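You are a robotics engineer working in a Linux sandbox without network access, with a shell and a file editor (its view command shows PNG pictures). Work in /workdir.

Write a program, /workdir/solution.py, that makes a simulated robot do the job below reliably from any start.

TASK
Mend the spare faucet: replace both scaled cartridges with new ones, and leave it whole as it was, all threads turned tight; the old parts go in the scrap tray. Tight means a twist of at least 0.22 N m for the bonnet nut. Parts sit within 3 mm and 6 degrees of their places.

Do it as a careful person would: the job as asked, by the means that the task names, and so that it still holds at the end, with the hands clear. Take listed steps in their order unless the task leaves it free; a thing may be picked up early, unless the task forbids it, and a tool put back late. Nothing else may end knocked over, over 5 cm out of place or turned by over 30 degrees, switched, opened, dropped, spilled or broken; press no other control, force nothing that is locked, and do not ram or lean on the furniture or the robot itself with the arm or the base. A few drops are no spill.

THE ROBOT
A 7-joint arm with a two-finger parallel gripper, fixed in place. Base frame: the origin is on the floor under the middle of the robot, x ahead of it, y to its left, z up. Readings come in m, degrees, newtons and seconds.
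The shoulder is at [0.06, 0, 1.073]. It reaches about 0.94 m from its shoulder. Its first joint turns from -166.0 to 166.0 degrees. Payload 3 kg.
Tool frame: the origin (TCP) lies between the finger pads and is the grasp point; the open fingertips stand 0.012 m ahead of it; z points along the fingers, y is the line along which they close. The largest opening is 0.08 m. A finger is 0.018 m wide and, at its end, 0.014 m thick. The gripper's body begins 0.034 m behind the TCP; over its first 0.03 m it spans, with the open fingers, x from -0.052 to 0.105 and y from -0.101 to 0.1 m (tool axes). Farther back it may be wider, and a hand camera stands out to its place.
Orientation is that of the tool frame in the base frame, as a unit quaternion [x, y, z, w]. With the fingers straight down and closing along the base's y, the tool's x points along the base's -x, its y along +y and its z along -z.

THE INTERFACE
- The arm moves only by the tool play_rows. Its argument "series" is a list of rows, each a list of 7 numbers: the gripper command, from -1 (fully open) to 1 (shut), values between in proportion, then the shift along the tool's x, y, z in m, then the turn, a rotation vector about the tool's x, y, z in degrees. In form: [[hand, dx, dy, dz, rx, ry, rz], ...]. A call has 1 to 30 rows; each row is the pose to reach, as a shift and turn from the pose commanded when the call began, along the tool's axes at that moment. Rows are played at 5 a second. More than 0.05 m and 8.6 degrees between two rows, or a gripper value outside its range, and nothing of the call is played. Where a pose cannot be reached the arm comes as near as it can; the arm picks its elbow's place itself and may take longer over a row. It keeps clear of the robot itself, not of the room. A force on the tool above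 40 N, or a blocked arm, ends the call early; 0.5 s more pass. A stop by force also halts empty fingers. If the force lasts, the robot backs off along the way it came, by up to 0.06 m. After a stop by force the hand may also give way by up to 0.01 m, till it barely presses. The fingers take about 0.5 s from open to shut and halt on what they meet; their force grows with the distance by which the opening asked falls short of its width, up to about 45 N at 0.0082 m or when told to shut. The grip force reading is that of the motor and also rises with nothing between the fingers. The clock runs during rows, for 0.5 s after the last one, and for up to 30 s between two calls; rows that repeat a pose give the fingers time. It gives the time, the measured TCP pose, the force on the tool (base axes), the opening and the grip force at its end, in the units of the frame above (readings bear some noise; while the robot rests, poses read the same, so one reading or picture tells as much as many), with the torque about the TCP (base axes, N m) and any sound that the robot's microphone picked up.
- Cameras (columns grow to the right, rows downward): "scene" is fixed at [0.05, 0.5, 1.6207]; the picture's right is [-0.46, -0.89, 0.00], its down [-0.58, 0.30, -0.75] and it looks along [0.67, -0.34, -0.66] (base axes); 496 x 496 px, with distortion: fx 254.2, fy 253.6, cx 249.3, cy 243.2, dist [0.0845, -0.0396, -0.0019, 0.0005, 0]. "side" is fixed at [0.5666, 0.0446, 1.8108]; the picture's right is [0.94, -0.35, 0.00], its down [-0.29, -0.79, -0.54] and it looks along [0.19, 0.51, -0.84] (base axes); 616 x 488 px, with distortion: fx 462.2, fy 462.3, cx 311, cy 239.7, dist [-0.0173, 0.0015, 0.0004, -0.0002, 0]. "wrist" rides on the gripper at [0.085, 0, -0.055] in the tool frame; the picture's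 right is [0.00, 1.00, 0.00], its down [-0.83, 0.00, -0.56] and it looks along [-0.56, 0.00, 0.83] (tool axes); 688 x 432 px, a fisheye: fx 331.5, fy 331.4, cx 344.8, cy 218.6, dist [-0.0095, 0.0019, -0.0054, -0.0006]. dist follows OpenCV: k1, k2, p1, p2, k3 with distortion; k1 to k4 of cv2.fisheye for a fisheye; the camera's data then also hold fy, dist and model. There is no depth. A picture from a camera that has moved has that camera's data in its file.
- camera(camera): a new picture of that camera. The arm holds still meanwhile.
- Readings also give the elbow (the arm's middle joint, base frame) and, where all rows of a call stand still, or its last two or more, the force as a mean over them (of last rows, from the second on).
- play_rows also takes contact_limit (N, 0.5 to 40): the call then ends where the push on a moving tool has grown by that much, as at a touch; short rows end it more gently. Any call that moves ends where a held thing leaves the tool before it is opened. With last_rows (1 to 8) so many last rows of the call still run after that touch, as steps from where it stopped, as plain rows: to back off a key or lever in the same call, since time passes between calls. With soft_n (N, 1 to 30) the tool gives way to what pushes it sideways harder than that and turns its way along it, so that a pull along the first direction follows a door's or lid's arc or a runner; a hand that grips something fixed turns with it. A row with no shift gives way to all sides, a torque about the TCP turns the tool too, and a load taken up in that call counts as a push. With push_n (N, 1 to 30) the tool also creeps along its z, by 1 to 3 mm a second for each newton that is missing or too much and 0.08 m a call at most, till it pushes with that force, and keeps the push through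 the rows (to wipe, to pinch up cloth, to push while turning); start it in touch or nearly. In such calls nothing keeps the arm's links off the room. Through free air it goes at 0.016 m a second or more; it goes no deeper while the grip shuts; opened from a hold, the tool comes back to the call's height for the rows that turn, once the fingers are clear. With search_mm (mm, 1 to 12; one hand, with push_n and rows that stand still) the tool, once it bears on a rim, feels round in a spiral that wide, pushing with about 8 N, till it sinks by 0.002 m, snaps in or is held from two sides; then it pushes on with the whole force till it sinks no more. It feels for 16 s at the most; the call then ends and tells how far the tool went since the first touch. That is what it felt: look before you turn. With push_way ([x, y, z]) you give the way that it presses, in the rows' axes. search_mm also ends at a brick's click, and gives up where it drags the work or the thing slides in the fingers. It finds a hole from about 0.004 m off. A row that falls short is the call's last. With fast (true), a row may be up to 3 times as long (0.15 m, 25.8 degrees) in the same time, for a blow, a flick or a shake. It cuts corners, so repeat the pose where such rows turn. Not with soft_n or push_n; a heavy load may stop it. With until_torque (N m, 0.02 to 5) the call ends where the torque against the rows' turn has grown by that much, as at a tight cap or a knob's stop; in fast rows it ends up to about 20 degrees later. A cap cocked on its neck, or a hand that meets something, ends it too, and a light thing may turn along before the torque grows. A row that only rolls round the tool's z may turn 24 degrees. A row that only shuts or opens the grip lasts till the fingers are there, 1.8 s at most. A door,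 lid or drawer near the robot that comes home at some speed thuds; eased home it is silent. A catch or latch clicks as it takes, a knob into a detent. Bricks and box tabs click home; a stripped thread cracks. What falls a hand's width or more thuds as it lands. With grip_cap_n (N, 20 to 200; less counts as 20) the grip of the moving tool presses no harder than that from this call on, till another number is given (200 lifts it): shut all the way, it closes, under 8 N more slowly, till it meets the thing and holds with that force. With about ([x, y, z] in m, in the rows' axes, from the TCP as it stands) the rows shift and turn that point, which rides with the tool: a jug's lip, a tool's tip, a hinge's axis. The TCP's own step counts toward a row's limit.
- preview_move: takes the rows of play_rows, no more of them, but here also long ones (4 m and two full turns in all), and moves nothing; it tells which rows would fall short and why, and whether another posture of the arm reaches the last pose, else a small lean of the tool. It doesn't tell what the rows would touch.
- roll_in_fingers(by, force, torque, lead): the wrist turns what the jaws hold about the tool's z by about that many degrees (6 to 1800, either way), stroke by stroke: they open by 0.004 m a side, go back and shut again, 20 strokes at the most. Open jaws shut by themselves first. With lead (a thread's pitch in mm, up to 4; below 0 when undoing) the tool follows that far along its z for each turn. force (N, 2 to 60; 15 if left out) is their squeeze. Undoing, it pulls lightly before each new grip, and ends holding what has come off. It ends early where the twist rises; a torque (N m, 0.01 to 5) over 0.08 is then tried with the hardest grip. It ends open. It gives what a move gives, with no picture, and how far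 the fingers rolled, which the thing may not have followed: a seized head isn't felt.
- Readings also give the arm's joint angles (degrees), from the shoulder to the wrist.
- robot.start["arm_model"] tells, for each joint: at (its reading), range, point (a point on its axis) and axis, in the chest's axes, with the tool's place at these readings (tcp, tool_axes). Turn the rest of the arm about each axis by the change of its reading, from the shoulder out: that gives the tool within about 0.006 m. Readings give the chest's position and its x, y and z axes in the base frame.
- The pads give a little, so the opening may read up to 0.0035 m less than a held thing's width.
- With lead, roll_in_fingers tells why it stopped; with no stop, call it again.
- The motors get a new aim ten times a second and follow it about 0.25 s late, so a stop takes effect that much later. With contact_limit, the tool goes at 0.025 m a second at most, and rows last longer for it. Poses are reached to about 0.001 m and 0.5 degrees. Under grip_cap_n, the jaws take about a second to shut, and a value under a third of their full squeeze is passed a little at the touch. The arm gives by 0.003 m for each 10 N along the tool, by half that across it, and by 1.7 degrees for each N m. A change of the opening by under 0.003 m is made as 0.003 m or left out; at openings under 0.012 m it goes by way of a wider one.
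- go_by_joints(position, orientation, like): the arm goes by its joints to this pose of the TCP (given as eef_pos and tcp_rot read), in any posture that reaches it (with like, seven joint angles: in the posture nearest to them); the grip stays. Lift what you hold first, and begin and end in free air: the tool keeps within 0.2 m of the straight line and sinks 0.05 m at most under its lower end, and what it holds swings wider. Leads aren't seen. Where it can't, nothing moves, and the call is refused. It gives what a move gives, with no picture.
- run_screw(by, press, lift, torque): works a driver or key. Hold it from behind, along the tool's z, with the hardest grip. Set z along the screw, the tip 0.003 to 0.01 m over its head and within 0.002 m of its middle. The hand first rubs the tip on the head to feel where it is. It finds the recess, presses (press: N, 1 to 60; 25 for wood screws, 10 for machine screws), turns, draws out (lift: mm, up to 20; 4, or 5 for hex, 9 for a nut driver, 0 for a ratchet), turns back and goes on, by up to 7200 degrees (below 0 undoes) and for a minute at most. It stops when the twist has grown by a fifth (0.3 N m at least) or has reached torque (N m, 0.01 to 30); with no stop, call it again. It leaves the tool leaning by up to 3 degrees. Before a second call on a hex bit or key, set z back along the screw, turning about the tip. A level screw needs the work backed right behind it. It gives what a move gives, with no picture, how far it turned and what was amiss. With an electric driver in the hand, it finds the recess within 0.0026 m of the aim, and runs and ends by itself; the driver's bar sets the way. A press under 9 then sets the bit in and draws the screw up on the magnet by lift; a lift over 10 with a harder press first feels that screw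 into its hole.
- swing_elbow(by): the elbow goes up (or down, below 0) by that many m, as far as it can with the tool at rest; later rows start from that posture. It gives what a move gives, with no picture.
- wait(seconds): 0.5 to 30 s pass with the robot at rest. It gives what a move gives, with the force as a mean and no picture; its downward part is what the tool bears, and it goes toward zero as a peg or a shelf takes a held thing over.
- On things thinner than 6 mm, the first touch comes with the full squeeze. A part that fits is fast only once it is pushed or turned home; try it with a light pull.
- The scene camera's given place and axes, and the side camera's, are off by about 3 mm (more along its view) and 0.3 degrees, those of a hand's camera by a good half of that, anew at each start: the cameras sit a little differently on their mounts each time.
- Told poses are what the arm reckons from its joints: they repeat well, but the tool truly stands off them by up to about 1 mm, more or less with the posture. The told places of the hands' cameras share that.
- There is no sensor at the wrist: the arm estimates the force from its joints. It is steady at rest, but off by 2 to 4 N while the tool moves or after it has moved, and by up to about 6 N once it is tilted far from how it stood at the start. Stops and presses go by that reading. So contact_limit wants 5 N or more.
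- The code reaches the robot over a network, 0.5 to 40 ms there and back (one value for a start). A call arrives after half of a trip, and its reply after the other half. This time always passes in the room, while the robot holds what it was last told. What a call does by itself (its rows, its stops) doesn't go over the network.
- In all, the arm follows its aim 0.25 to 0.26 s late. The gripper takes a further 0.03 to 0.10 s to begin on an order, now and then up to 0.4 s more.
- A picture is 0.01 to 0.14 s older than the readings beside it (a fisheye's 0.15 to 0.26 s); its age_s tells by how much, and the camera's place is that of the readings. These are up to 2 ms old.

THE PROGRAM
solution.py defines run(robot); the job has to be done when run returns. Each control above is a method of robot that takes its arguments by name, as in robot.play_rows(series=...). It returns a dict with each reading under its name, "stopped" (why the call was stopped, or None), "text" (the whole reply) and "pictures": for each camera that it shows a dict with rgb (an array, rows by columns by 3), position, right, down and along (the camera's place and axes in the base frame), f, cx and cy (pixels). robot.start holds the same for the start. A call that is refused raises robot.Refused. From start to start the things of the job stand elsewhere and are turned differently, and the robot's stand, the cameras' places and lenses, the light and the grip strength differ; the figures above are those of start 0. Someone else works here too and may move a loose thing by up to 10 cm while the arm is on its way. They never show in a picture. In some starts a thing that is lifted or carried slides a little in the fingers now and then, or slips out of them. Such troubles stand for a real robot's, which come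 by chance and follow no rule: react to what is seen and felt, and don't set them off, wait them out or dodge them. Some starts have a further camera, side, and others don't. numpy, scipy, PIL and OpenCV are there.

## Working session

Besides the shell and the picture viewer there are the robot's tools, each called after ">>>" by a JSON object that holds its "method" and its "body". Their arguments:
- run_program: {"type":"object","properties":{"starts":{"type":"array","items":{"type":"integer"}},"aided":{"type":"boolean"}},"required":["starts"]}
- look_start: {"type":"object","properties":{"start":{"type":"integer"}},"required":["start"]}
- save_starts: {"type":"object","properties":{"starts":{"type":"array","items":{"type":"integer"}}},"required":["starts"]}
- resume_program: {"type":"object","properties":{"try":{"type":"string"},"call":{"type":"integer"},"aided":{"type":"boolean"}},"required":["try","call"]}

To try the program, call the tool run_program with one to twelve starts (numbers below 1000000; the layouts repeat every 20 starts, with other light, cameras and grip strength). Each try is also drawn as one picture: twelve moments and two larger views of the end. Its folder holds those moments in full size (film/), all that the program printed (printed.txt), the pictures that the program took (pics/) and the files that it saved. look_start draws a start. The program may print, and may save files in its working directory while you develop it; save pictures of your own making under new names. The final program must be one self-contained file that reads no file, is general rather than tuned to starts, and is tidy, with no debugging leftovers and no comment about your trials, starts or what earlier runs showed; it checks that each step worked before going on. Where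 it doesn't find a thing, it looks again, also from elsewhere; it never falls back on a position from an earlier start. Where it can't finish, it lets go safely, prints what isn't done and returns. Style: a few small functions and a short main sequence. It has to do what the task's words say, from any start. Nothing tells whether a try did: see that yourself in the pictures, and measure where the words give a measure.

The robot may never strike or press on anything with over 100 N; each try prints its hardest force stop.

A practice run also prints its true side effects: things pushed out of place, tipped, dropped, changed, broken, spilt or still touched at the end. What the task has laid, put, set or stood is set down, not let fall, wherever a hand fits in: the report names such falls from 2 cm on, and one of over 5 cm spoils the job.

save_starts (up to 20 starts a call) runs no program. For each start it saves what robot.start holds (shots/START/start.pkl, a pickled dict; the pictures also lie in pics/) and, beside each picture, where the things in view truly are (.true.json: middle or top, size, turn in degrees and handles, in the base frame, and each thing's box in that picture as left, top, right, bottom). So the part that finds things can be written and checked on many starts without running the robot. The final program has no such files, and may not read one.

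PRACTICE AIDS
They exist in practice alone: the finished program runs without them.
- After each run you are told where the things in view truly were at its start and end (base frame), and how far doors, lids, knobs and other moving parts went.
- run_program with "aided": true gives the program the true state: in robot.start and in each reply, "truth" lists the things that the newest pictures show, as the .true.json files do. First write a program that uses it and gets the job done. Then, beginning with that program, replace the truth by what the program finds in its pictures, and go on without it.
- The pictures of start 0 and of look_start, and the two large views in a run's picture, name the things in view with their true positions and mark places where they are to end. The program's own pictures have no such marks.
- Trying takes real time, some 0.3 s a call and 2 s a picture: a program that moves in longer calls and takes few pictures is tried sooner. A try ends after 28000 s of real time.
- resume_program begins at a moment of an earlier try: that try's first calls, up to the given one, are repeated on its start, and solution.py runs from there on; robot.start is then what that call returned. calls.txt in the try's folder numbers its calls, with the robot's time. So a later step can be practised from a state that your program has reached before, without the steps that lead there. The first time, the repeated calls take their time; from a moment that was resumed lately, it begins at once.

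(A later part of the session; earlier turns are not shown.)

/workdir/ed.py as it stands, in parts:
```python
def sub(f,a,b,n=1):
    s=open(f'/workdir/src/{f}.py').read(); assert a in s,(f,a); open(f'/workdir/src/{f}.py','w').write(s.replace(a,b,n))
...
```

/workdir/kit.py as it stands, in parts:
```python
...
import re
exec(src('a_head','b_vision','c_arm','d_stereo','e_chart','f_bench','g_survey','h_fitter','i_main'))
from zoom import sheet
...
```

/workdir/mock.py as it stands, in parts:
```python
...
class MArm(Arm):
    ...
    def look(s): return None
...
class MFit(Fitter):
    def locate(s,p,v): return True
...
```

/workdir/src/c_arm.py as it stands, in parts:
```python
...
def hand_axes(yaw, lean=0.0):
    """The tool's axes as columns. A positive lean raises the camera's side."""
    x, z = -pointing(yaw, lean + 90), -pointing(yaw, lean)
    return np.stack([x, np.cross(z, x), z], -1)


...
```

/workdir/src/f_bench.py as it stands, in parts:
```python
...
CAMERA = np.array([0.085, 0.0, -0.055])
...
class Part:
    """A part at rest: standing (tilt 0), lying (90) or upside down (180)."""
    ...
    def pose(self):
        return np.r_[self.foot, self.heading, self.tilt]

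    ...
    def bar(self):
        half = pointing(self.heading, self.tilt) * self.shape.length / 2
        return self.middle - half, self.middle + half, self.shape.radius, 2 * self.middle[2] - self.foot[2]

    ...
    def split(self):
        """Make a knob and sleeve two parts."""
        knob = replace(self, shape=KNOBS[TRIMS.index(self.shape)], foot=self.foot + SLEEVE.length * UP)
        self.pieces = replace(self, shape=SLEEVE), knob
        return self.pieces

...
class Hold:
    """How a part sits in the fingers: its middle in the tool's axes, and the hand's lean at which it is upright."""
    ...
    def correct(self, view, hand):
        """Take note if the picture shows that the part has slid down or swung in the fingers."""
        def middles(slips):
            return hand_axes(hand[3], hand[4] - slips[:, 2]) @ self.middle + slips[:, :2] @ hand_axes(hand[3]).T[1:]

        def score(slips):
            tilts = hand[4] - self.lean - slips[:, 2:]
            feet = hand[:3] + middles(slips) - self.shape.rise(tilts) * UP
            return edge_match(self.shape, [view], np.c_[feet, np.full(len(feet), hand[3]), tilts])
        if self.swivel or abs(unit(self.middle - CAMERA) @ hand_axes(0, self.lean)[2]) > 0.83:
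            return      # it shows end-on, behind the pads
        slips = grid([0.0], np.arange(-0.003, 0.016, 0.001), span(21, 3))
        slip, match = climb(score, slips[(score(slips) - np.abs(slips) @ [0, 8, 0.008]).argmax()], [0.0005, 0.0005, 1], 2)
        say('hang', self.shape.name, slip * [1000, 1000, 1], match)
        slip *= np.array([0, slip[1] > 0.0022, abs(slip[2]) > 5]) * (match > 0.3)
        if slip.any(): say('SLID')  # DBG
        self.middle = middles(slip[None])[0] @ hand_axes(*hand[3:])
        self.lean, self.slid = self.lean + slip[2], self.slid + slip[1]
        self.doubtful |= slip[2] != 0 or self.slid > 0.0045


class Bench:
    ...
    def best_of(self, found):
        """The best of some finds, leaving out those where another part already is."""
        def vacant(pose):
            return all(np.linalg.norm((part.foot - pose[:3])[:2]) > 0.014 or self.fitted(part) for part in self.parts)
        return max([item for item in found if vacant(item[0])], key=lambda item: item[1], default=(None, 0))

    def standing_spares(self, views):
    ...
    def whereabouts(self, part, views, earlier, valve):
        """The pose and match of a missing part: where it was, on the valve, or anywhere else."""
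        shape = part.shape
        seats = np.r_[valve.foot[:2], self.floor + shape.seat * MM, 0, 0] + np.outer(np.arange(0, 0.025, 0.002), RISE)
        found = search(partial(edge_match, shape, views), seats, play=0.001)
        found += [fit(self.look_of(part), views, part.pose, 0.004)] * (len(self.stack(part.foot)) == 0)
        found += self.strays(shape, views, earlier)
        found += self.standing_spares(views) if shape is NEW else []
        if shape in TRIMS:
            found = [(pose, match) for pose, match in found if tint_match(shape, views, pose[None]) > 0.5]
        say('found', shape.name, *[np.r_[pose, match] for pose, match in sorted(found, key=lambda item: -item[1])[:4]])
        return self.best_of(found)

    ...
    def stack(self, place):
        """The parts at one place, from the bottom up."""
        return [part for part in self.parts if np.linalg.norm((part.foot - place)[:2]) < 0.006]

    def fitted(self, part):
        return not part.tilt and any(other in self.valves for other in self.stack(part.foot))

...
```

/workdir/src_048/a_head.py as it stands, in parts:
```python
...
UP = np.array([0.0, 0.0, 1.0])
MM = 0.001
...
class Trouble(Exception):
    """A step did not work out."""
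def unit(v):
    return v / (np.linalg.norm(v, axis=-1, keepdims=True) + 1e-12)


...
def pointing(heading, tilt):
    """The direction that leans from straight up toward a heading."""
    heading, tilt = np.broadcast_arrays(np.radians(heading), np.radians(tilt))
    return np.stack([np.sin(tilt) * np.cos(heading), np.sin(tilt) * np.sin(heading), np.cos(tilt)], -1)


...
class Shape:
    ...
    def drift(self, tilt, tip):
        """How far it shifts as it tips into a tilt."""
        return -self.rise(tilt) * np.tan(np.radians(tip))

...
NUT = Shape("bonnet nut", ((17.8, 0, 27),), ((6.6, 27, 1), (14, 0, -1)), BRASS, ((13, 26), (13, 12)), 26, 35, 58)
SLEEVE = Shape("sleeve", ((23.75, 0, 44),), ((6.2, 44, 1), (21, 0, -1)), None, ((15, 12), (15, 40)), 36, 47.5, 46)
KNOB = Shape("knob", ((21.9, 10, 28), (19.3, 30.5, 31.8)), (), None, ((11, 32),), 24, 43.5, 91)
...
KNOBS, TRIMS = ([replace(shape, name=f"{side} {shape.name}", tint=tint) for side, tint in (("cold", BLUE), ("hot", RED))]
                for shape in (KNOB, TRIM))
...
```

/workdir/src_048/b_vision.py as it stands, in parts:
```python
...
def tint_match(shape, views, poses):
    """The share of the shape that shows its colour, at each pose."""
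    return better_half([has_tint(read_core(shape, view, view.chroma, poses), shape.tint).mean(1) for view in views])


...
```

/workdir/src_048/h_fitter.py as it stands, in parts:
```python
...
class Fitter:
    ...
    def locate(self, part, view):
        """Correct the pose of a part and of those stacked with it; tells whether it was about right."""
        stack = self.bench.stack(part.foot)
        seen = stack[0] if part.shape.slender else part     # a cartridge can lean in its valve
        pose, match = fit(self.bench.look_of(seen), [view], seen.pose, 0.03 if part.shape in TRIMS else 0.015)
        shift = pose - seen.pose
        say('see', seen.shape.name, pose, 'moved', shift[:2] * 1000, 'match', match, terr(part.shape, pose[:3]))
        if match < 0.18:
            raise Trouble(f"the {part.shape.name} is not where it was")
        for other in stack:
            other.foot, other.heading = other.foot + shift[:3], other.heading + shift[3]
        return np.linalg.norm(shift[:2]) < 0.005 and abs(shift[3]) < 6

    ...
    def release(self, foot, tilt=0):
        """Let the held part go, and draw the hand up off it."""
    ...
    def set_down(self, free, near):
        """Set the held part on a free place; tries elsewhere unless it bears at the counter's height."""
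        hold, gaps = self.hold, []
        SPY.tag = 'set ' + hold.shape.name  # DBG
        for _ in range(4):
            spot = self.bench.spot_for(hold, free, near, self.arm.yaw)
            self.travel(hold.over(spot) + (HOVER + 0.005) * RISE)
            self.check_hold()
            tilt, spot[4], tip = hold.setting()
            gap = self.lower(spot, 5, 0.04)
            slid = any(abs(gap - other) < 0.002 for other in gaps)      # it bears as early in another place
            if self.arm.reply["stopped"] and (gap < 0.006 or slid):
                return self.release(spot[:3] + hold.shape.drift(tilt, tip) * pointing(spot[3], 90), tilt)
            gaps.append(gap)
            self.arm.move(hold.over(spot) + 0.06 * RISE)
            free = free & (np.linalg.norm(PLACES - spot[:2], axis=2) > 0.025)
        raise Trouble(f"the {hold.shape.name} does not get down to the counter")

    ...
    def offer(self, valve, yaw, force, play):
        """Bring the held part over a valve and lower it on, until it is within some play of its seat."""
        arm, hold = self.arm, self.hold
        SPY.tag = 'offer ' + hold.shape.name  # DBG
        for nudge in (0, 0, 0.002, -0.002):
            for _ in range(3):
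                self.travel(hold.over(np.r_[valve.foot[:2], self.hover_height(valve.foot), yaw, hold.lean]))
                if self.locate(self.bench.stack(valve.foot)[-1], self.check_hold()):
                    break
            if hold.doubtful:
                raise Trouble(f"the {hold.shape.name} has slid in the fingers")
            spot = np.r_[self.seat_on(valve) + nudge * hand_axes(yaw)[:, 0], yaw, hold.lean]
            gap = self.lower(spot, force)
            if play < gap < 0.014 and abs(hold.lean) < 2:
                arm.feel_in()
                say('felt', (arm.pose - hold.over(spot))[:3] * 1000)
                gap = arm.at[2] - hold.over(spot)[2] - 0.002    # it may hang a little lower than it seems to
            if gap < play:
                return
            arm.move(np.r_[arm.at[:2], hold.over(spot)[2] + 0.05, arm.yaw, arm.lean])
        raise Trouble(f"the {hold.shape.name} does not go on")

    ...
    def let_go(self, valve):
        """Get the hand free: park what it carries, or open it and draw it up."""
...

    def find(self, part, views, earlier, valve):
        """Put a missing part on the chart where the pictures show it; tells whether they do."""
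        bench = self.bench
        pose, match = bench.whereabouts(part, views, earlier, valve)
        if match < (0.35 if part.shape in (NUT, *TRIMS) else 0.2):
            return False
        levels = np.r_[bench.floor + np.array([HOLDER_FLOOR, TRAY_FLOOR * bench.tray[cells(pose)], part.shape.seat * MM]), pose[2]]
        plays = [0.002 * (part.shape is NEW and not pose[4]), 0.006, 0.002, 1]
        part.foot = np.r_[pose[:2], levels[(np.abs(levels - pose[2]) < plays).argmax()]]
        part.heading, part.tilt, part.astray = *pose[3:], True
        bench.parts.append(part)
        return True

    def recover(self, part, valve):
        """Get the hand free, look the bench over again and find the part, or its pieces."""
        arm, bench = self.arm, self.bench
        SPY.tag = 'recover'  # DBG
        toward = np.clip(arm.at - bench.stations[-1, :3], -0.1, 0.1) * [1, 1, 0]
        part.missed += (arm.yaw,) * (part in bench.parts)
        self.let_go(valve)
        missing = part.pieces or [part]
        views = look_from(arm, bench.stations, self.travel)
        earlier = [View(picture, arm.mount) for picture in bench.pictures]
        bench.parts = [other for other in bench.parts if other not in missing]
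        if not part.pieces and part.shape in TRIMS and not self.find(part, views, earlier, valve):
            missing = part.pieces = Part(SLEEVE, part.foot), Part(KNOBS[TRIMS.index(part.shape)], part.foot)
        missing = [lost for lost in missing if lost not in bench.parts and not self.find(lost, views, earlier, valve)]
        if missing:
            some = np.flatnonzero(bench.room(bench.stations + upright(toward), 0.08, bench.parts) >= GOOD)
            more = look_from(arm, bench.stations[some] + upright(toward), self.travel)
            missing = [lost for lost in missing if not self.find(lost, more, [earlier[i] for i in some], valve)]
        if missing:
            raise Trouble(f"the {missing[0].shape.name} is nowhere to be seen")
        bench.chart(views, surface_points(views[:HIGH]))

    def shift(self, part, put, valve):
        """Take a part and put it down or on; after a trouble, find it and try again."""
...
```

```bash
cd /workdir && cat src/b_vision.py src/g_survey.py; cat ed.py mk.sh md.sh src/x_drop.py src/dbg.py
```

```text
# ------------------------------------------------------------------- seeing

class View:
    """A picture with its lens, corrected by the camera's mounting error."""

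    def __init__(self, picture, mount=np.zeros(6)):
        self.picture = picture
        self.rgb = np.asarray(picture["rgb"], np.uint8)
        self.fisheye = picture.get("model") == "fisheye"
        self.dist = np.array(picture.get("dist", np.zeros(5)), float)
        self.focal = np.array([picture["f"], picture.get("fy", picture["f"])])
        self.centre = np.array([picture["cx"], picture["cy"]])
        self.remount(mount)

    def remount(self, mount):
        axes = np.array([self.picture[k] for k in ("right", "down", "along")], float)
        self.eye = self.picture["position"] + mount[:3] @ axes
        self.axes = Rotation.from_rotvec(mount[3:]).as_matrix() @ axes

    def project(self, points):
        q = (points - self.eye.astype(points.dtype)) @ self.axes.T.astype(points.dtype)
        x, y, z, k = q[..., 0], q[..., 1], q[..., 2], self.dist.tolist()
        r = np.hypot(x, y) + 1e-9
        t = np.minimum(np.arctan2(r, z), 1.5 if self.fisheye else 1.0)
        t = t if self.fisheye else np.tan(t)
        t2 = t * t
        bend = k[0] + t2 * (k[1] + t2 * (k[2] + t2 * k[3] if self.fisheye else k[4]))
        s = t * (1 + t2 * bend) / r
        return np.stack([x * s, y * s], -1) * self.focal.astype(s.dtype) + self.centre.astype(s.dtype)

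    def rays(self, pixels):
        lens = np.array([[self.focal[0], 0, self.centre[0]], [0, self.focal[1], self.centre[1]], [0, 0, 1]])
        undo = cv2.fisheye.undistortPoints if self.fisheye else cv2.undistortPoints
        flat = undo(np.array(pixels, float).reshape(-1, 1, 2), lens, self.dist)[:, 0]
        return np.c_[flat, np.ones(len(flat))] @ self.axes

    def read(self, image, pixels):
        return cv2.remap(image, pixels.astype(np.float32), None, cv2.INTER_LINEAR)

    def grey(self):
        return self.rgb.mean(2, np.float32)

    @cached_property
    def smooth(self):
        return cv2.GaussianBlur(self.rgb, (0, 0), 0.8)

    @cached_property
    def chroma(self):
        image = cv2.GaussianBlur(np.float32(self.rgb), (0, 0), 0.8)
        return np.log((image[..., ::2] + 2) / (image[..., 1:2] + 2))

    @cached_property
    def sharp(self):
        """Edges as doubled directions, about 1 long on any clear edge."""
        image = cv2.GaussianBlur(np.sqrt(np.float32(self.rgb) / 255 + 0.02), (0, 0), 0.9)
        gx, gy = cv2.Sobel(image, -1, 1, 0) / 8, cv2.Sobel(image, -1, 0, 1) / 8
        xx, yy, xy = (gx * gx).sum(2), (gy * gy).sum(2), (gx * gy).sum(2)
        scale = 2 * cv2.GaussianBlur(xx + yy, (0, 0), 3) + 0.012 ** 2
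        return np.dstack([xx - yy, 2 * xy]) / scale[..., None]

    @cached_property
    def soft(self):
        return 2 * cv2.GaussianBlur(self.sharp, (0, 0), 2.0)


def has_tint(chroma, tint):
    return np.hypot(*np.moveaxis((chroma - tint[:2]) / tint[2:], -1, 0)) < 1


def outline(shape, view, poses):
    """Pixels, directions and visibility of a shape's edge points at many poses."""
    r, z, angle, face, kind = shape.edges
    ends, axes = (v[:, None].astype(np.float32) for v in shape.placed(poses))
    to_eye = view.eye.astype(np.float32) - ends
    near = square_to(to_eye, axes)
    side, away, above = np.cross(axes, near), (to_eye * near).sum(-1), (to_eye * axes).sum(-1)
    angle = np.where(kind == 2, angle * np.arccos(r / np.maximum(away, r)), angle)
    cos, sin = np.cos(angle)[..., None], np.sin(angle)[..., None]
    points = ends + z[:, None] * axes + r[:, None] * (cos * near + sin * side)
    along = np.where((kind == 2)[:, None], axes, cos * side - sin * near)
    pixels = view.project(points)
    seen = (face * (above - z) > 0) | ((kind != 1) & (away * cos[..., 0] > 0.99 * r))
    return pixels, unit(view.project(points + 0.0005 * along) - pixels), seen


def agreement(view, pixels, way, soft=False):
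    """About 1 where the picture has an edge that runs the given way, else 0 or less."""
    edge = view.read(view.soft if soft else view.sharp, pixels)
    return edge[..., 0] * (way[..., 1] ** 2 - way[..., 0] ** 2) - 2 * edge[..., 1] * way[..., 0] * way[..., 1]


def better_half(scores):
    """The mean over the better half of the views: the others may have the thing hidden."""
    return np.sort(scores, 0)[len(scores) // 2:].mean(0)


def edge_match(shape, views, poses, soft=False):
    """How well the pictures' edges follow the shape at each pose: about 0 for none, 1 for all."""
    def score(view, some):
        pixels, way, seen = outline(shape, view, some)
        return (agreement(view, pixels, way, soft) * seen).sum(1) / seen.sum(1)
    return better_half([in_batches(partial(score, view), poses) for view in views])


def read_core(shape, view, image, poses):
    """What an image shows at points inside the shape, at each pose."""
    def read(some):
        ends, axes = shape.placed(some)
        side = pointing(some[:, 3] + 90, 90)
        points = [ends + MM * (z * axes + r * (np.cos(a) * side + np.sin(a) * np.cross(axes, side)))
                  for r, z in shape.core for a in np.arange(6) * np.pi / 3]
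        return view.read(image, view.project(np.stack(points, 1)))
    return in_batches(read, poses)


def tint_match(shape, views, poses):
    """The share of the shape that shows its colour, at each pose."""
    return better_half([has_tint(read_core(shape, view, view.chroma, poses), shape.tint).mean(1) for view in views])


def novelty(shape, views, earlier, poses):
    """The share of the shape that looks different from earlier pictures, at each pose."""
    def shades(view):
        return np.log(np.float32(read_core(shape, view, view.smooth, poses)) + 25)
    changes = (shades(now) - shades(then) for now, then in zip(views, earlier))
    return better_half([(np.abs(change).max(2) > 0.13).mean(1) for change in changes])


def blobs(view, tint):
    """Rays through the patches of one colour."""
    mask = has_tint(view.chroma, tint) & (view.rgb.max(2) > 35)
    _, _, stats, middles = cv2.connectedComponentsWithStats(mask.astype(np.uint8))
    middles = middles[1:][stats[1:, cv2.CC_STAT_AREA] > 12]
    return view.rays(middles) if len(middles) else []


def upright(places):
    return np.concatenate([places, 0 * places[..., :2]], -1)


def find_knobs(views):
    """The feet of the cold and the hot knob: a blue and a red cap, level and rightly spaced."""
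    pairs = []
    for view in views:
        for blue in blobs(view, BLUE):
            for red in blobs(view, RED):
                rays = np.array([blue / -blue[2], red / -red[2]])
                feet = view.eye + rays * KNOB_SPACING / np.linalg.norm(rays[0] - rays[1]) - KNOB.length * UP
                if max(blue[2], red[2]) < 0 and slack(upright(feet)).min() > -0.1 and feet[:, 2].min() > 0.7:
                    pairs.append(feet)
    if not pairs:
        return None, 0
    shifts = grid(span(0.009, 0.003), span(0.009, 0.003), [0.0])
    scores = np.zeros((len(views), 2, len(pairs)))
    for v, view in enumerate(views):
        for k, knob in enumerate(KNOBS):
            poses = upright((np.array(pairs)[:, k, None] + shifts).reshape(-1, 3))
            match = tint_match(knob, [view], poses) * edge_match(knob, [view], poses, soft=True)
            scores[v, k] = match.reshape(len(pairs), -1).max(1)
    total = scores.sum(0).min(0)
    return pairs[total.argmax()], total.max()


def climb(score, start, steps, rounds=40):
    """The nearby maximum of a score that takes many points at once."""
    moves = grid(*[[0, -step, step] if step else [0] for step in steps])
    best = np.array(start, float)
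    for scale in (1, 0.5, 0.25, 0.125):
        for _ in range(rounds):
            scores = score(best + moves * scale)
            best = best + moves[scores.argmax()] * scale
            if scores.argmax() == 0:
                break
    return best, scores.max()


def fit(shape, views, pose, reach):
    """The pose near a given one, and at its height, at which a shape matches best; and how well."""
    lying, score = pose[4] == 90, partial(edge_match, shape, views)
    poses = pose + grid(span(reach, 0.001), span(reach, 0.001), [0], span(24 * lying, 8), [0])
    return climb(score, poses[score(poses).argmax()], [0.0005, 0.0005, 0, 2 * lying, 0])


def likeliest(poses, likely, least, most):
    """At most so many of the poses that are likely enough, and at least one."""
    return poses[np.argsort(-likely)[:np.clip((likely > least).sum(), 1, most)]]


def search(score, poses, likely=1.0, play=0.0):
    """The best matches among the likely ones of many poses, as (pose, match); heights may be off by some play."""
    likely = np.broadcast_to(likely, len(poses))
    poses, likely, found = poses[likely > 0.4], likely[likely > 0.4], []
    scores = score(poses, soft=True) * likely if len(poses) else []
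    while len(poses) and len(found) < 5:
        best = poses[scores.argmax()]
        found.append(climb(score, best, [0.002, 0.002, play, 6 * (best[4] == 90), 0], 3))
        apart = np.linalg.norm((poses - best) / [0.02, 0.02, 0.02, 60, 60], axis=1) > 1
        poses, scores = poses[apart], scores[apart]
    return found


def calibrate(views, feet, rise=None):
    """The wrist camera's mounting error and both knobs' feet, from how the knobs look in many views."""
    sights = []
    for view in views:
        for k, foot in enumerate(feet):
            seen, match = fit(KNOBS[k], [view], upright(foot), 0.012)
            if match > 0.3 and tint_match(KNOBS[k], [view], seen[None])[0] > 0.6:
                sights.append((view, k, view.project(seen[:3] + 0.031 * UP)))
    if len(sights) < 8:
        raise Trouble("the knobs do not show in enough pictures")

    def errors(x):
        for view in views:
            view.remount(x[:6])
        caps = np.c_[x[6:10].reshape(2, 2), [x[10] + 0.031] * 2]
        known = 0 if rise is None else (x[10] - rise) / 0.0001
        return np.r_[np.concatenate([view.project(caps[k]) - pixel for view, k, pixel in sights]) / 0.5,
                     x[:3] / 0.003, x[3:6] / 0.003, known]
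    x = least_squares(errors, np.r_[np.zeros(6), feet[:, :2].ravel(), feet[0, 2]], loss="soft_l1", x_scale=0.001).x
    errors(x)
    return x[:6], np.c_[x[6:10].reshape(2, 2), [x[10]] * 2]


# --------------------------------------------------------------- the survey

# Along the faucet, behind it and above its knobs (m), and the yaw from square to it.
HIGH = 8
HIGH_VANTAGES = np.array([(a, -0.13 + 0.06 * (i % 2), 0.24, 0) for i, a in enumerate(np.linspace(-0.22, 0.13, HIGH))])
LOW_VANTAGES = np.array([(0.02, -0.02, 0.1, 0), (-0.1, -0.02, 0.1, 90), (-0.03, -0.02, 0.1, 180), (-0.03, -0.03, 0.1, 135)])


def first_sight(arm):
    """Roughly where the knobs are; looks from other places until they show."""
    views = [View(picture) for picture in arm.robot.start["pictures"].values()]
    for turn in (35, 10, 60, -20, -50, None):
        feet, match = find_knobs(views)
        if match > 0.4:
            return feet
        if turn is not None:
            arm.move(np.r_[SHOULDER - 0.45 * hand_axes(turn)[:, 0] + 0.17 * UP, turn, 0])
            views = [arm.look(), arm.look("scene")]
    raise Trouble("the faucet is nowhere to be seen")


def stations_for(feet, vantages):
    along = unit(feet[1] - feet[0])
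    back = np.cross(along, UP)
    yaw = np.degrees(np.arctan2(back[1], back[0]))
    return [within_reach(np.r_[feet.mean(0) + a * along + b * back + (KNOB_HEIGHT + height) * UP, yaw + turn, 0])
            for a, b, height, turn in vantages]


def look_from(arm, stations, move):
    """A picture from each station, reached by a given way of moving."""
    arm.grip(0.08)
    views = []
    for station in stations:
        move(station)
        views.append(arm.look())
    return views


def feel_top(arm, place, force=0):
    """Set the shut fingers on a place and press; gives the height at which they bear."""
    arm.grip(0)
    hover = np.r_[place + (FINGERTIP + 0.012) * UP, arm.yaw, 0]
    arm.settle(hover)
    touched = arm.go(hover - 0.032 * RISE, contact_limit=6)
    if touched and force:
        arm.press(0.012, force)
    height = arm.at[2] - FINGERTIP
    arm.move(hover + 0.005 * RISE)
    if not touched:
        raise Trouble("the fingers felt nothing where a part should be")
    return height


def survey(arm, feet, shift):
    """Calibrate the wrist camera on the knobs and chart the counter."""
    high = stations_for(feet, HIGH_VANTAGES + shift)
    views = look_from(arm, high, arm.move)
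    feet, match = find_knobs(views[3:6])
    if match < 0.4:
        raise Trouble("the knobs are not to be seen from close by")
    low = stations_for(feet, LOW_VANTAGES)
    views += look_from(arm, low, arm.move)
    _, feet = calibrate(views, feet)
    top = feet[0] + KNOB_HEIGHT * UP
    arm.move(np.r_[top + 0.04 * UP, arm.yaw, 0])
    arm.mount, feet = calibrate(views, feet, feel_top(arm, top) - KNOB_HEIGHT)
    say('mount', arm.mount * 1000, feet, match, terr(KNOBS[0], feet[0]), terr(KNOBS[1], feet[1]))
    bench = Bench(feet, np.array(high + low), views)
    globals()['KEEP'] = dict(mount=arm.mount, feet=feet, stations=bench.stations, clutter=bench.clutter.astype(np.float16), bare=bench.bare, tray=bench.tray, new=[p.foot for p in bench.parts[8:]], panel=bench.panel.__dict__)  # DBG
    return bench


def get_bearings(arm):
    """Survey the bench, from other places if something does not show."""
    feet = first_sight(arm)
    for shift in ((0, 0, 0, 0), (0, -0.04, 0.03, 0), (-0.03, 0.05, 0.02, 0)):
        try:
            return survey(arm, feet, shift)
        except Trouble as trouble:
            print(f"Looking again: {trouble}.")
            arm.move(np.r_[arm.at[:2], feet[0, 2] + 0.2, arm.yaw, 0])
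    raise Trouble("the things of the job were not all found")
def sub(f,a,b,n=1):
    s=open(f'/workdir/src/{f}.py').read(); assert a in s,(f,a); open(f'/workdir/src/{f}.py','w').write(s.replace(a,b,n))
def between(f,a,b,new):
    s=open(f'/workdir/src/{f}.py').read(); i=s.index(a); j=s.index(b,i) if b else len(s); open(f'/workdir/src/{f}.py','w').write(s[:i]+new+s[j:])
#!/bin/bash
cd /workdir; cat src/[a-i]_*.py src/dbg.py > solution.py; python3 -m py_compile solution.py && wc -l solution.py
cd /workdir; cat src/[a-i]_*.py src/dbg.py src/x_drop.py | sed 's/for attempt in range(6)/for attempt in range(4)/; s/^\( *\)print(f"Trouble with.*/\1pass/' > solution.py; python3 -c "import ast;ast.parse(open('solution.py').read())"; wc -l solution.py


# ---- practice only: let each part fall once, on one side
class Dropper(Spy):
    def __init__(s, robot):
        Spy.__init__(s, robot)
        s.rng = np.random.default_rng(int(np.asarray(robot.start['pictures']['scene']['rgb']).sum()))
        pick = lambda *a: a[s.rng.integers(len(a))]
        s.pending = DROPS(pick)
    def play_rows(s, **kw):
        rows = kw['series']; tag = next((t for t in s.pending if re.search(t, s.tag)), None)
        if tag and len(kw) == 1 and len(rows) >= 7 and rows[0][0] == 1 and np.linalg.norm(rows[-1][1:3]) > 0.04 and s.last['grip_width'] > 0.004:
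            s.pending.remove(tag); k = int(s.rng.integers(2, len(rows) - 1)); g = max(1 - (s.last['grip_width'] + 0.012) / 0.04, -1)
            rows = rows[:k] + [[g, *rows[k][1:]]] * 3 + [[1, *rows[k][1:]]] * 3
            r = dict(Spy.play_rows(s, series=rows)); r['text'] += ' left the tool'; say('DROPPED', tag, r['eef_pos']); return r
        return Spy.play_rows(s, **kw)
import re
DROPS = lambda pick: ['set bonnet', 'offer bonnet']
Spy0, _mend, _shift = Spy, mend, Fitter.shift
def shift_on(self, part, put, valve):
    try: _shift(self, part, put, valve); say('SHIFTED', part.shape.name, put.__name__)
    except Trouble as t:
        say('GAVE UP', part.shape.name, put.__name__)
        if part.shape is NEW or put.__name__ in ('screw_on', 'push_on'): raise
Fitter.shift = shift_on
def mend(fitter, valve):
    _mend(fitter, valve); fitter.arm.look(); raise Trouble('one side is enough')
def run(robot):
    global SPY
    SPY = Dropper(robot); SPY.log = open('log.txt', 'w'); t0 = _time.process_time()
    try: _run(SPY)
    except Exception: print(traceback.format_exc()[-420:]); SPY.log.write(traceback.format_exc())
    SPY.log.close(); pickle.dump(globals().get('KEEP'), open('keep.pkl', 'wb')); pickle.dump(SPY.shots, open('shots.pkl', 'wb')); print('cpu', round(_time.process_time() - t0))


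# ---- development harness
import pickle, time as _time, traceback
class Spy:
    def __init__(s, robot):
        s._r = robot; s.start = robot.start; s.Refused = robot.Refused; s.shots = []; s.tag = ''; s.truth = robot.start.get('truth', []); s.n = 0; s.last = robot.start
    def camera(s, camera):
        r = s._r.camera(camera=camera); s.n += 1; s.truth = r.get('truth', [])
        s.shots.append(dict(camera=camera, tag=s.tag, call=s.n, truth=s.truth, at=s.last['eef_pos'], rot=s.last['tcp_rot'], width=s.last['grip_width'], time=s.last['time']))
        return r
    def play_rows(s, **kw):
        r = s._r.play_rows(**kw); s.n += 1; s.last = r
        skip = ('stops so far','time','eef_pos','tcp_rot','wrist_force','moment','grip_width','gripper_force','joint','elbow','chest','mean force')
        extra = ' | '.join(l for l in r['text'].split('\n') if not l.startswith(skip))
        extra = extra.replace("; the commanded pose now lies on the row's line, as far along as the tool got", '').replace('the force on the tool changed by as much as was asked', 'TOUCH')
        ax = Rotation.from_quat(r['tcp_rot']).as_matrix()
        s.log.write(f"{s.n} [{r['time']:.1f}] {s.tag} n={len(kw['series'])} { {k: v for k, v in kw.items() if k != 'series'} or ''} p={r['eef_pos']} yaw={np.degrees(np.arctan2(-ax[0,1], ax[1,1])):.1f} lean={np.degrees(np.arctan2(ax[2,0], -ax[2,2])):.1f} F={r['wrist_force']} Mz={r['moment'][2]} w={r['grip_width']} gf={r['gripper_force']} q4={r['joint angles'][3]} q7={r['joint angles'][6]} {extra}\n")
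        return r
    def __getattr__(s, k):
        return getattr(s._r, k)
SPY = None
def say(*a):
    line = f"#{SPY.n} [{SPY.last['time']:.0f}] " + ' '.join(str(np.round(np.array(x, float), 4).tolist()) if isinstance(x, (np.ndarray, float, np.floating)) else str(x) for x in a)
    SPY.log.write('   ' + line + '\n'); SPY.log.flush()
def true(name):
    return [t for t in SPY.truth if name in t['name'] and 'centre' in t]
def terr(shape, foot):
    key = {'new cartridge': 'brass', 'valve body': 'XX'}.get(shape.name, shape.name)
    if 'and sleeve' in key: key = key[:-11]; foot = foot + 0.045 * UP
    ts = true(key)
    if not ts: return ''
    h = .034 if 'knob' in key else shape.length
    t = min(ts, key=lambda t: np.linalg.norm(np.array(t['centre']) - foot))
    return f"ERR {np.round((foot + h / 2 * UP - t['centre']) * 1000, 1).tolist()} tilt {t.get('tilt')}"
_run = run
def run(robot):
    global SPY
    SPY = Spy(robot); SPY.log = open('log.txt', 'w'); t0 = _time.process_time()
    try: _run(SPY)
    except Exception: print(traceback.format_exc()[-420:]); SPY.log.write(traceback.format_exc())
    SPY.log.close(); pickle.dump(globals().get('KEEP'), open('keep.pkl', 'wb')); pickle.dump(SPY.shots, open('shots.pkl', 'wb')); print('cpu', round(_time.process_time() - t0))
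```

```bash
cd /workdir && cat > e29.py <<'EOF'
from ed import *
sub('a_head','None, ((15, 12), (15, 40)), 36, 47.5, 46)','None, ((15, 12), (15, 40)), 42, 47.5, 46)')
sub('f_bench','''        if self.swivel or abs(unit(self.middle - CAMERA) @ hand_axes(0, self.lean)[2]) > 0.83:
            return      # it shows end-on, behind the pads
''','''        if self.shape in TRIMS or self.swivel or abs(unit(self.middle - CAMERA) @ hand_axes(0, self.lean)[2]) > 0.83:
            return      # it is no rigid whole, or it shows end-on, behind the pads
''')
sub('h_fitter','''        for nudge in (0, 0, 0.002, -0.002):
''','''        for nudge in [0] if hold.shape in TRIMS else [0, 0, 0.002, -0.002]:     # a miss pushes a knob off its sleeve
''')
sub('h_fitter','''        if match < 0.18:
            raise Trouble(f"the {part.shape.name} is not where it was")''','''        if match < 0.18 or part.shape in (*KNOBS, *TRIMS) and tint_match(part.shape, [view], pose[None]) < 0.15:
            raise Trouble(f"the {part.shape.name} is not where it should be")''')
sub('h_fitter','''                return self.release(spot[:3] + hold.shape.drift(tilt, tip) * pointing(spot[3], 90), tilt)
''','''                self.release(spot[:3] + hold.shape.drift(tilt, tip) * pointing(spot[3], 90), tilt)
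                return self.locate(hold.part, self.arm.look())
''')
sub('h_fitter','''    def find(self, part, views, earlier, valve):''','''    def separate(self, trim, valve):
        """Park a held knob apart from its sleeve, which may have slipped out from under it."""
        arm, bench = self.arm, self.bench
        if arm.width > KNOB.width * MM + 0.0012:
            self.let_go(valve)
            bench.parts = [part for part in bench.parts if part is not trim] + [*trim.split()]
            return self.shift(trim.pieces[1], self.park, valve)
        sleeve, knob = trim.split()
        bench.parts.append(sleeve)
        knob.foot = arm.at - 0.008 * UP
        self.hold = Hold(knob, arm.pose, arm.width)

    def find(self, part, views, earlier, valve):''')
sub('h_fitter','''        self.let_go(valve)
        missing = part.pieces or [part]
''','''        if self.carrying and self.hold.shape in TRIMS:
            self.separate(self.hold.part, valve)
        self.let_go(valve)
        missing = part.pieces or [part]
''')
sub('h_fitter','''            missing = part.pieces = Part(SLEEVE, part.foot), Part(KNOBS[TRIMS.index(part.shape)], part.foot)
''','''            missing = part.split()
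''')
sub('f_bench','''        def vacant(pose):
            return all(np.linalg.norm((part.foot - pose[:3])[:2]) > 0.014 or self.fitted(part) for part in self.parts)
''','''        def vacant(pose):
            return all(np.linalg.norm((part.foot - pose[:3])[:2]) > 0.014 or self.fitted(part) or pose[2] > part.bar[3] - 0.002
                       for part in self.parts)
''')
sub('f_bench','''0.004)] * (len(self.stack(part.foot)) == 0)''','''0.004)] * (not self.fitted(part))''')
EOF
PYTHONPATH=. python3 e29.py && ./mk.sh && cat mock.py | head -80; ls runs | tail -20
```

```text
1645 solution.py
# offline dry run of the plan on saved benches, with a kinematic robot
import kit
from kit import *
from multiprocessing import Pool
class MArm(Arm):
    def __init__(s,pose): s.opening=s.width=0.08; s.set(pose); s.reply=dict(stopped='touch',wrist_force=[0,0,0],moment=[0,0,.7]); s.want=0.008
    def set(s,p): s.pose=np.array(p,float); s.at=s.pose[:3]; s.yaw,s.lean=s.pose[3:]; s.axes=hand_axes(s.yaw,s.lean)
    def go(s,*path,**k): s.set(within_reach(path[-1])); return False
    def grip(s,o): s.opening=o; s.width=o or s.want
    def look(s): return None
    def press(s,*a): pass
    def roll(s,*a,**k): pass
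class MFit(Fitter):
    def locate(s,p,v): return True
    def check_hold(s): pass
    def grasp(s,part,yaw=None): s.arm.want=min(part.shape.width*MM,part.shape.length); Fitter.grasp(s,part,yaw)
    def work_loose(s,c): s.grasp(c,s.bench.stroke_for(c.foot)[0])
    def lower(s,spot,force,b=0): s.arm.set(s.hold.over(spot)); return 0
    def unscrew(s,nut): y,a=s.bench.stroke_for(nut.foot); say('stroke',y,a); s.grasp(nut,y); s.arm.set(s.arm.pose+[0,0,0,a,0])
    def screw_on(s,valve): y,a=s.bench.stroke_for(valve.foot); say('stroke',y,a); s.offer(valve,y+a,6,1); s.release(s.seat_on(valve))
    def recover(s,*a): raise RuntimeError(LOG[-1])
kit.feel_top=lambda arm,top,f=0: top[2]
def job(s):
    cv2.setNumThreads(1); LOG.clear(); b=bench(s if '/' in s else f'v/bench{s}.pkl'); b.shows_tray=lambda *a:True; t=time.time()
    f=MFit(MArm(np.r_[b.valves[0].foot[:2],1.02,170,0]),b)
    try:
        for v in b.valves[::-1]: mend(f,v)
    except (Trouble,RuntimeError) as e: LOG.append(f'FAIL {e}')
    open(f'v/mock{s.split("/")[-2] if "/" in s else s}.txt','w').write('\n'.join(LOG))
    return s,'%.0fs'%(time.time()-t),' | '.join(re.sub(r'\s+',' ',l).replace(' cartridge','').replace('grip ','') for l in LOG if re.search(r'grip new|FAIL|hazard|spot new|\] [01]$',l))
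if __name__=='__main__':
    with Pool(2) as P:
        for r in P.imap(job,sys.argv[1:] or [str(i) for i in range(20)]): print(*r,flush=True)
043_start15
044_start15
045_start15
046_start15
047_start15
048_start500
048_start501
048_start502
048_start503
048_start504
048_start505
048_start506
048_start507
048_start508
048_start509
049_start506
050_start430
051_start508
052_start15
052_start508
```

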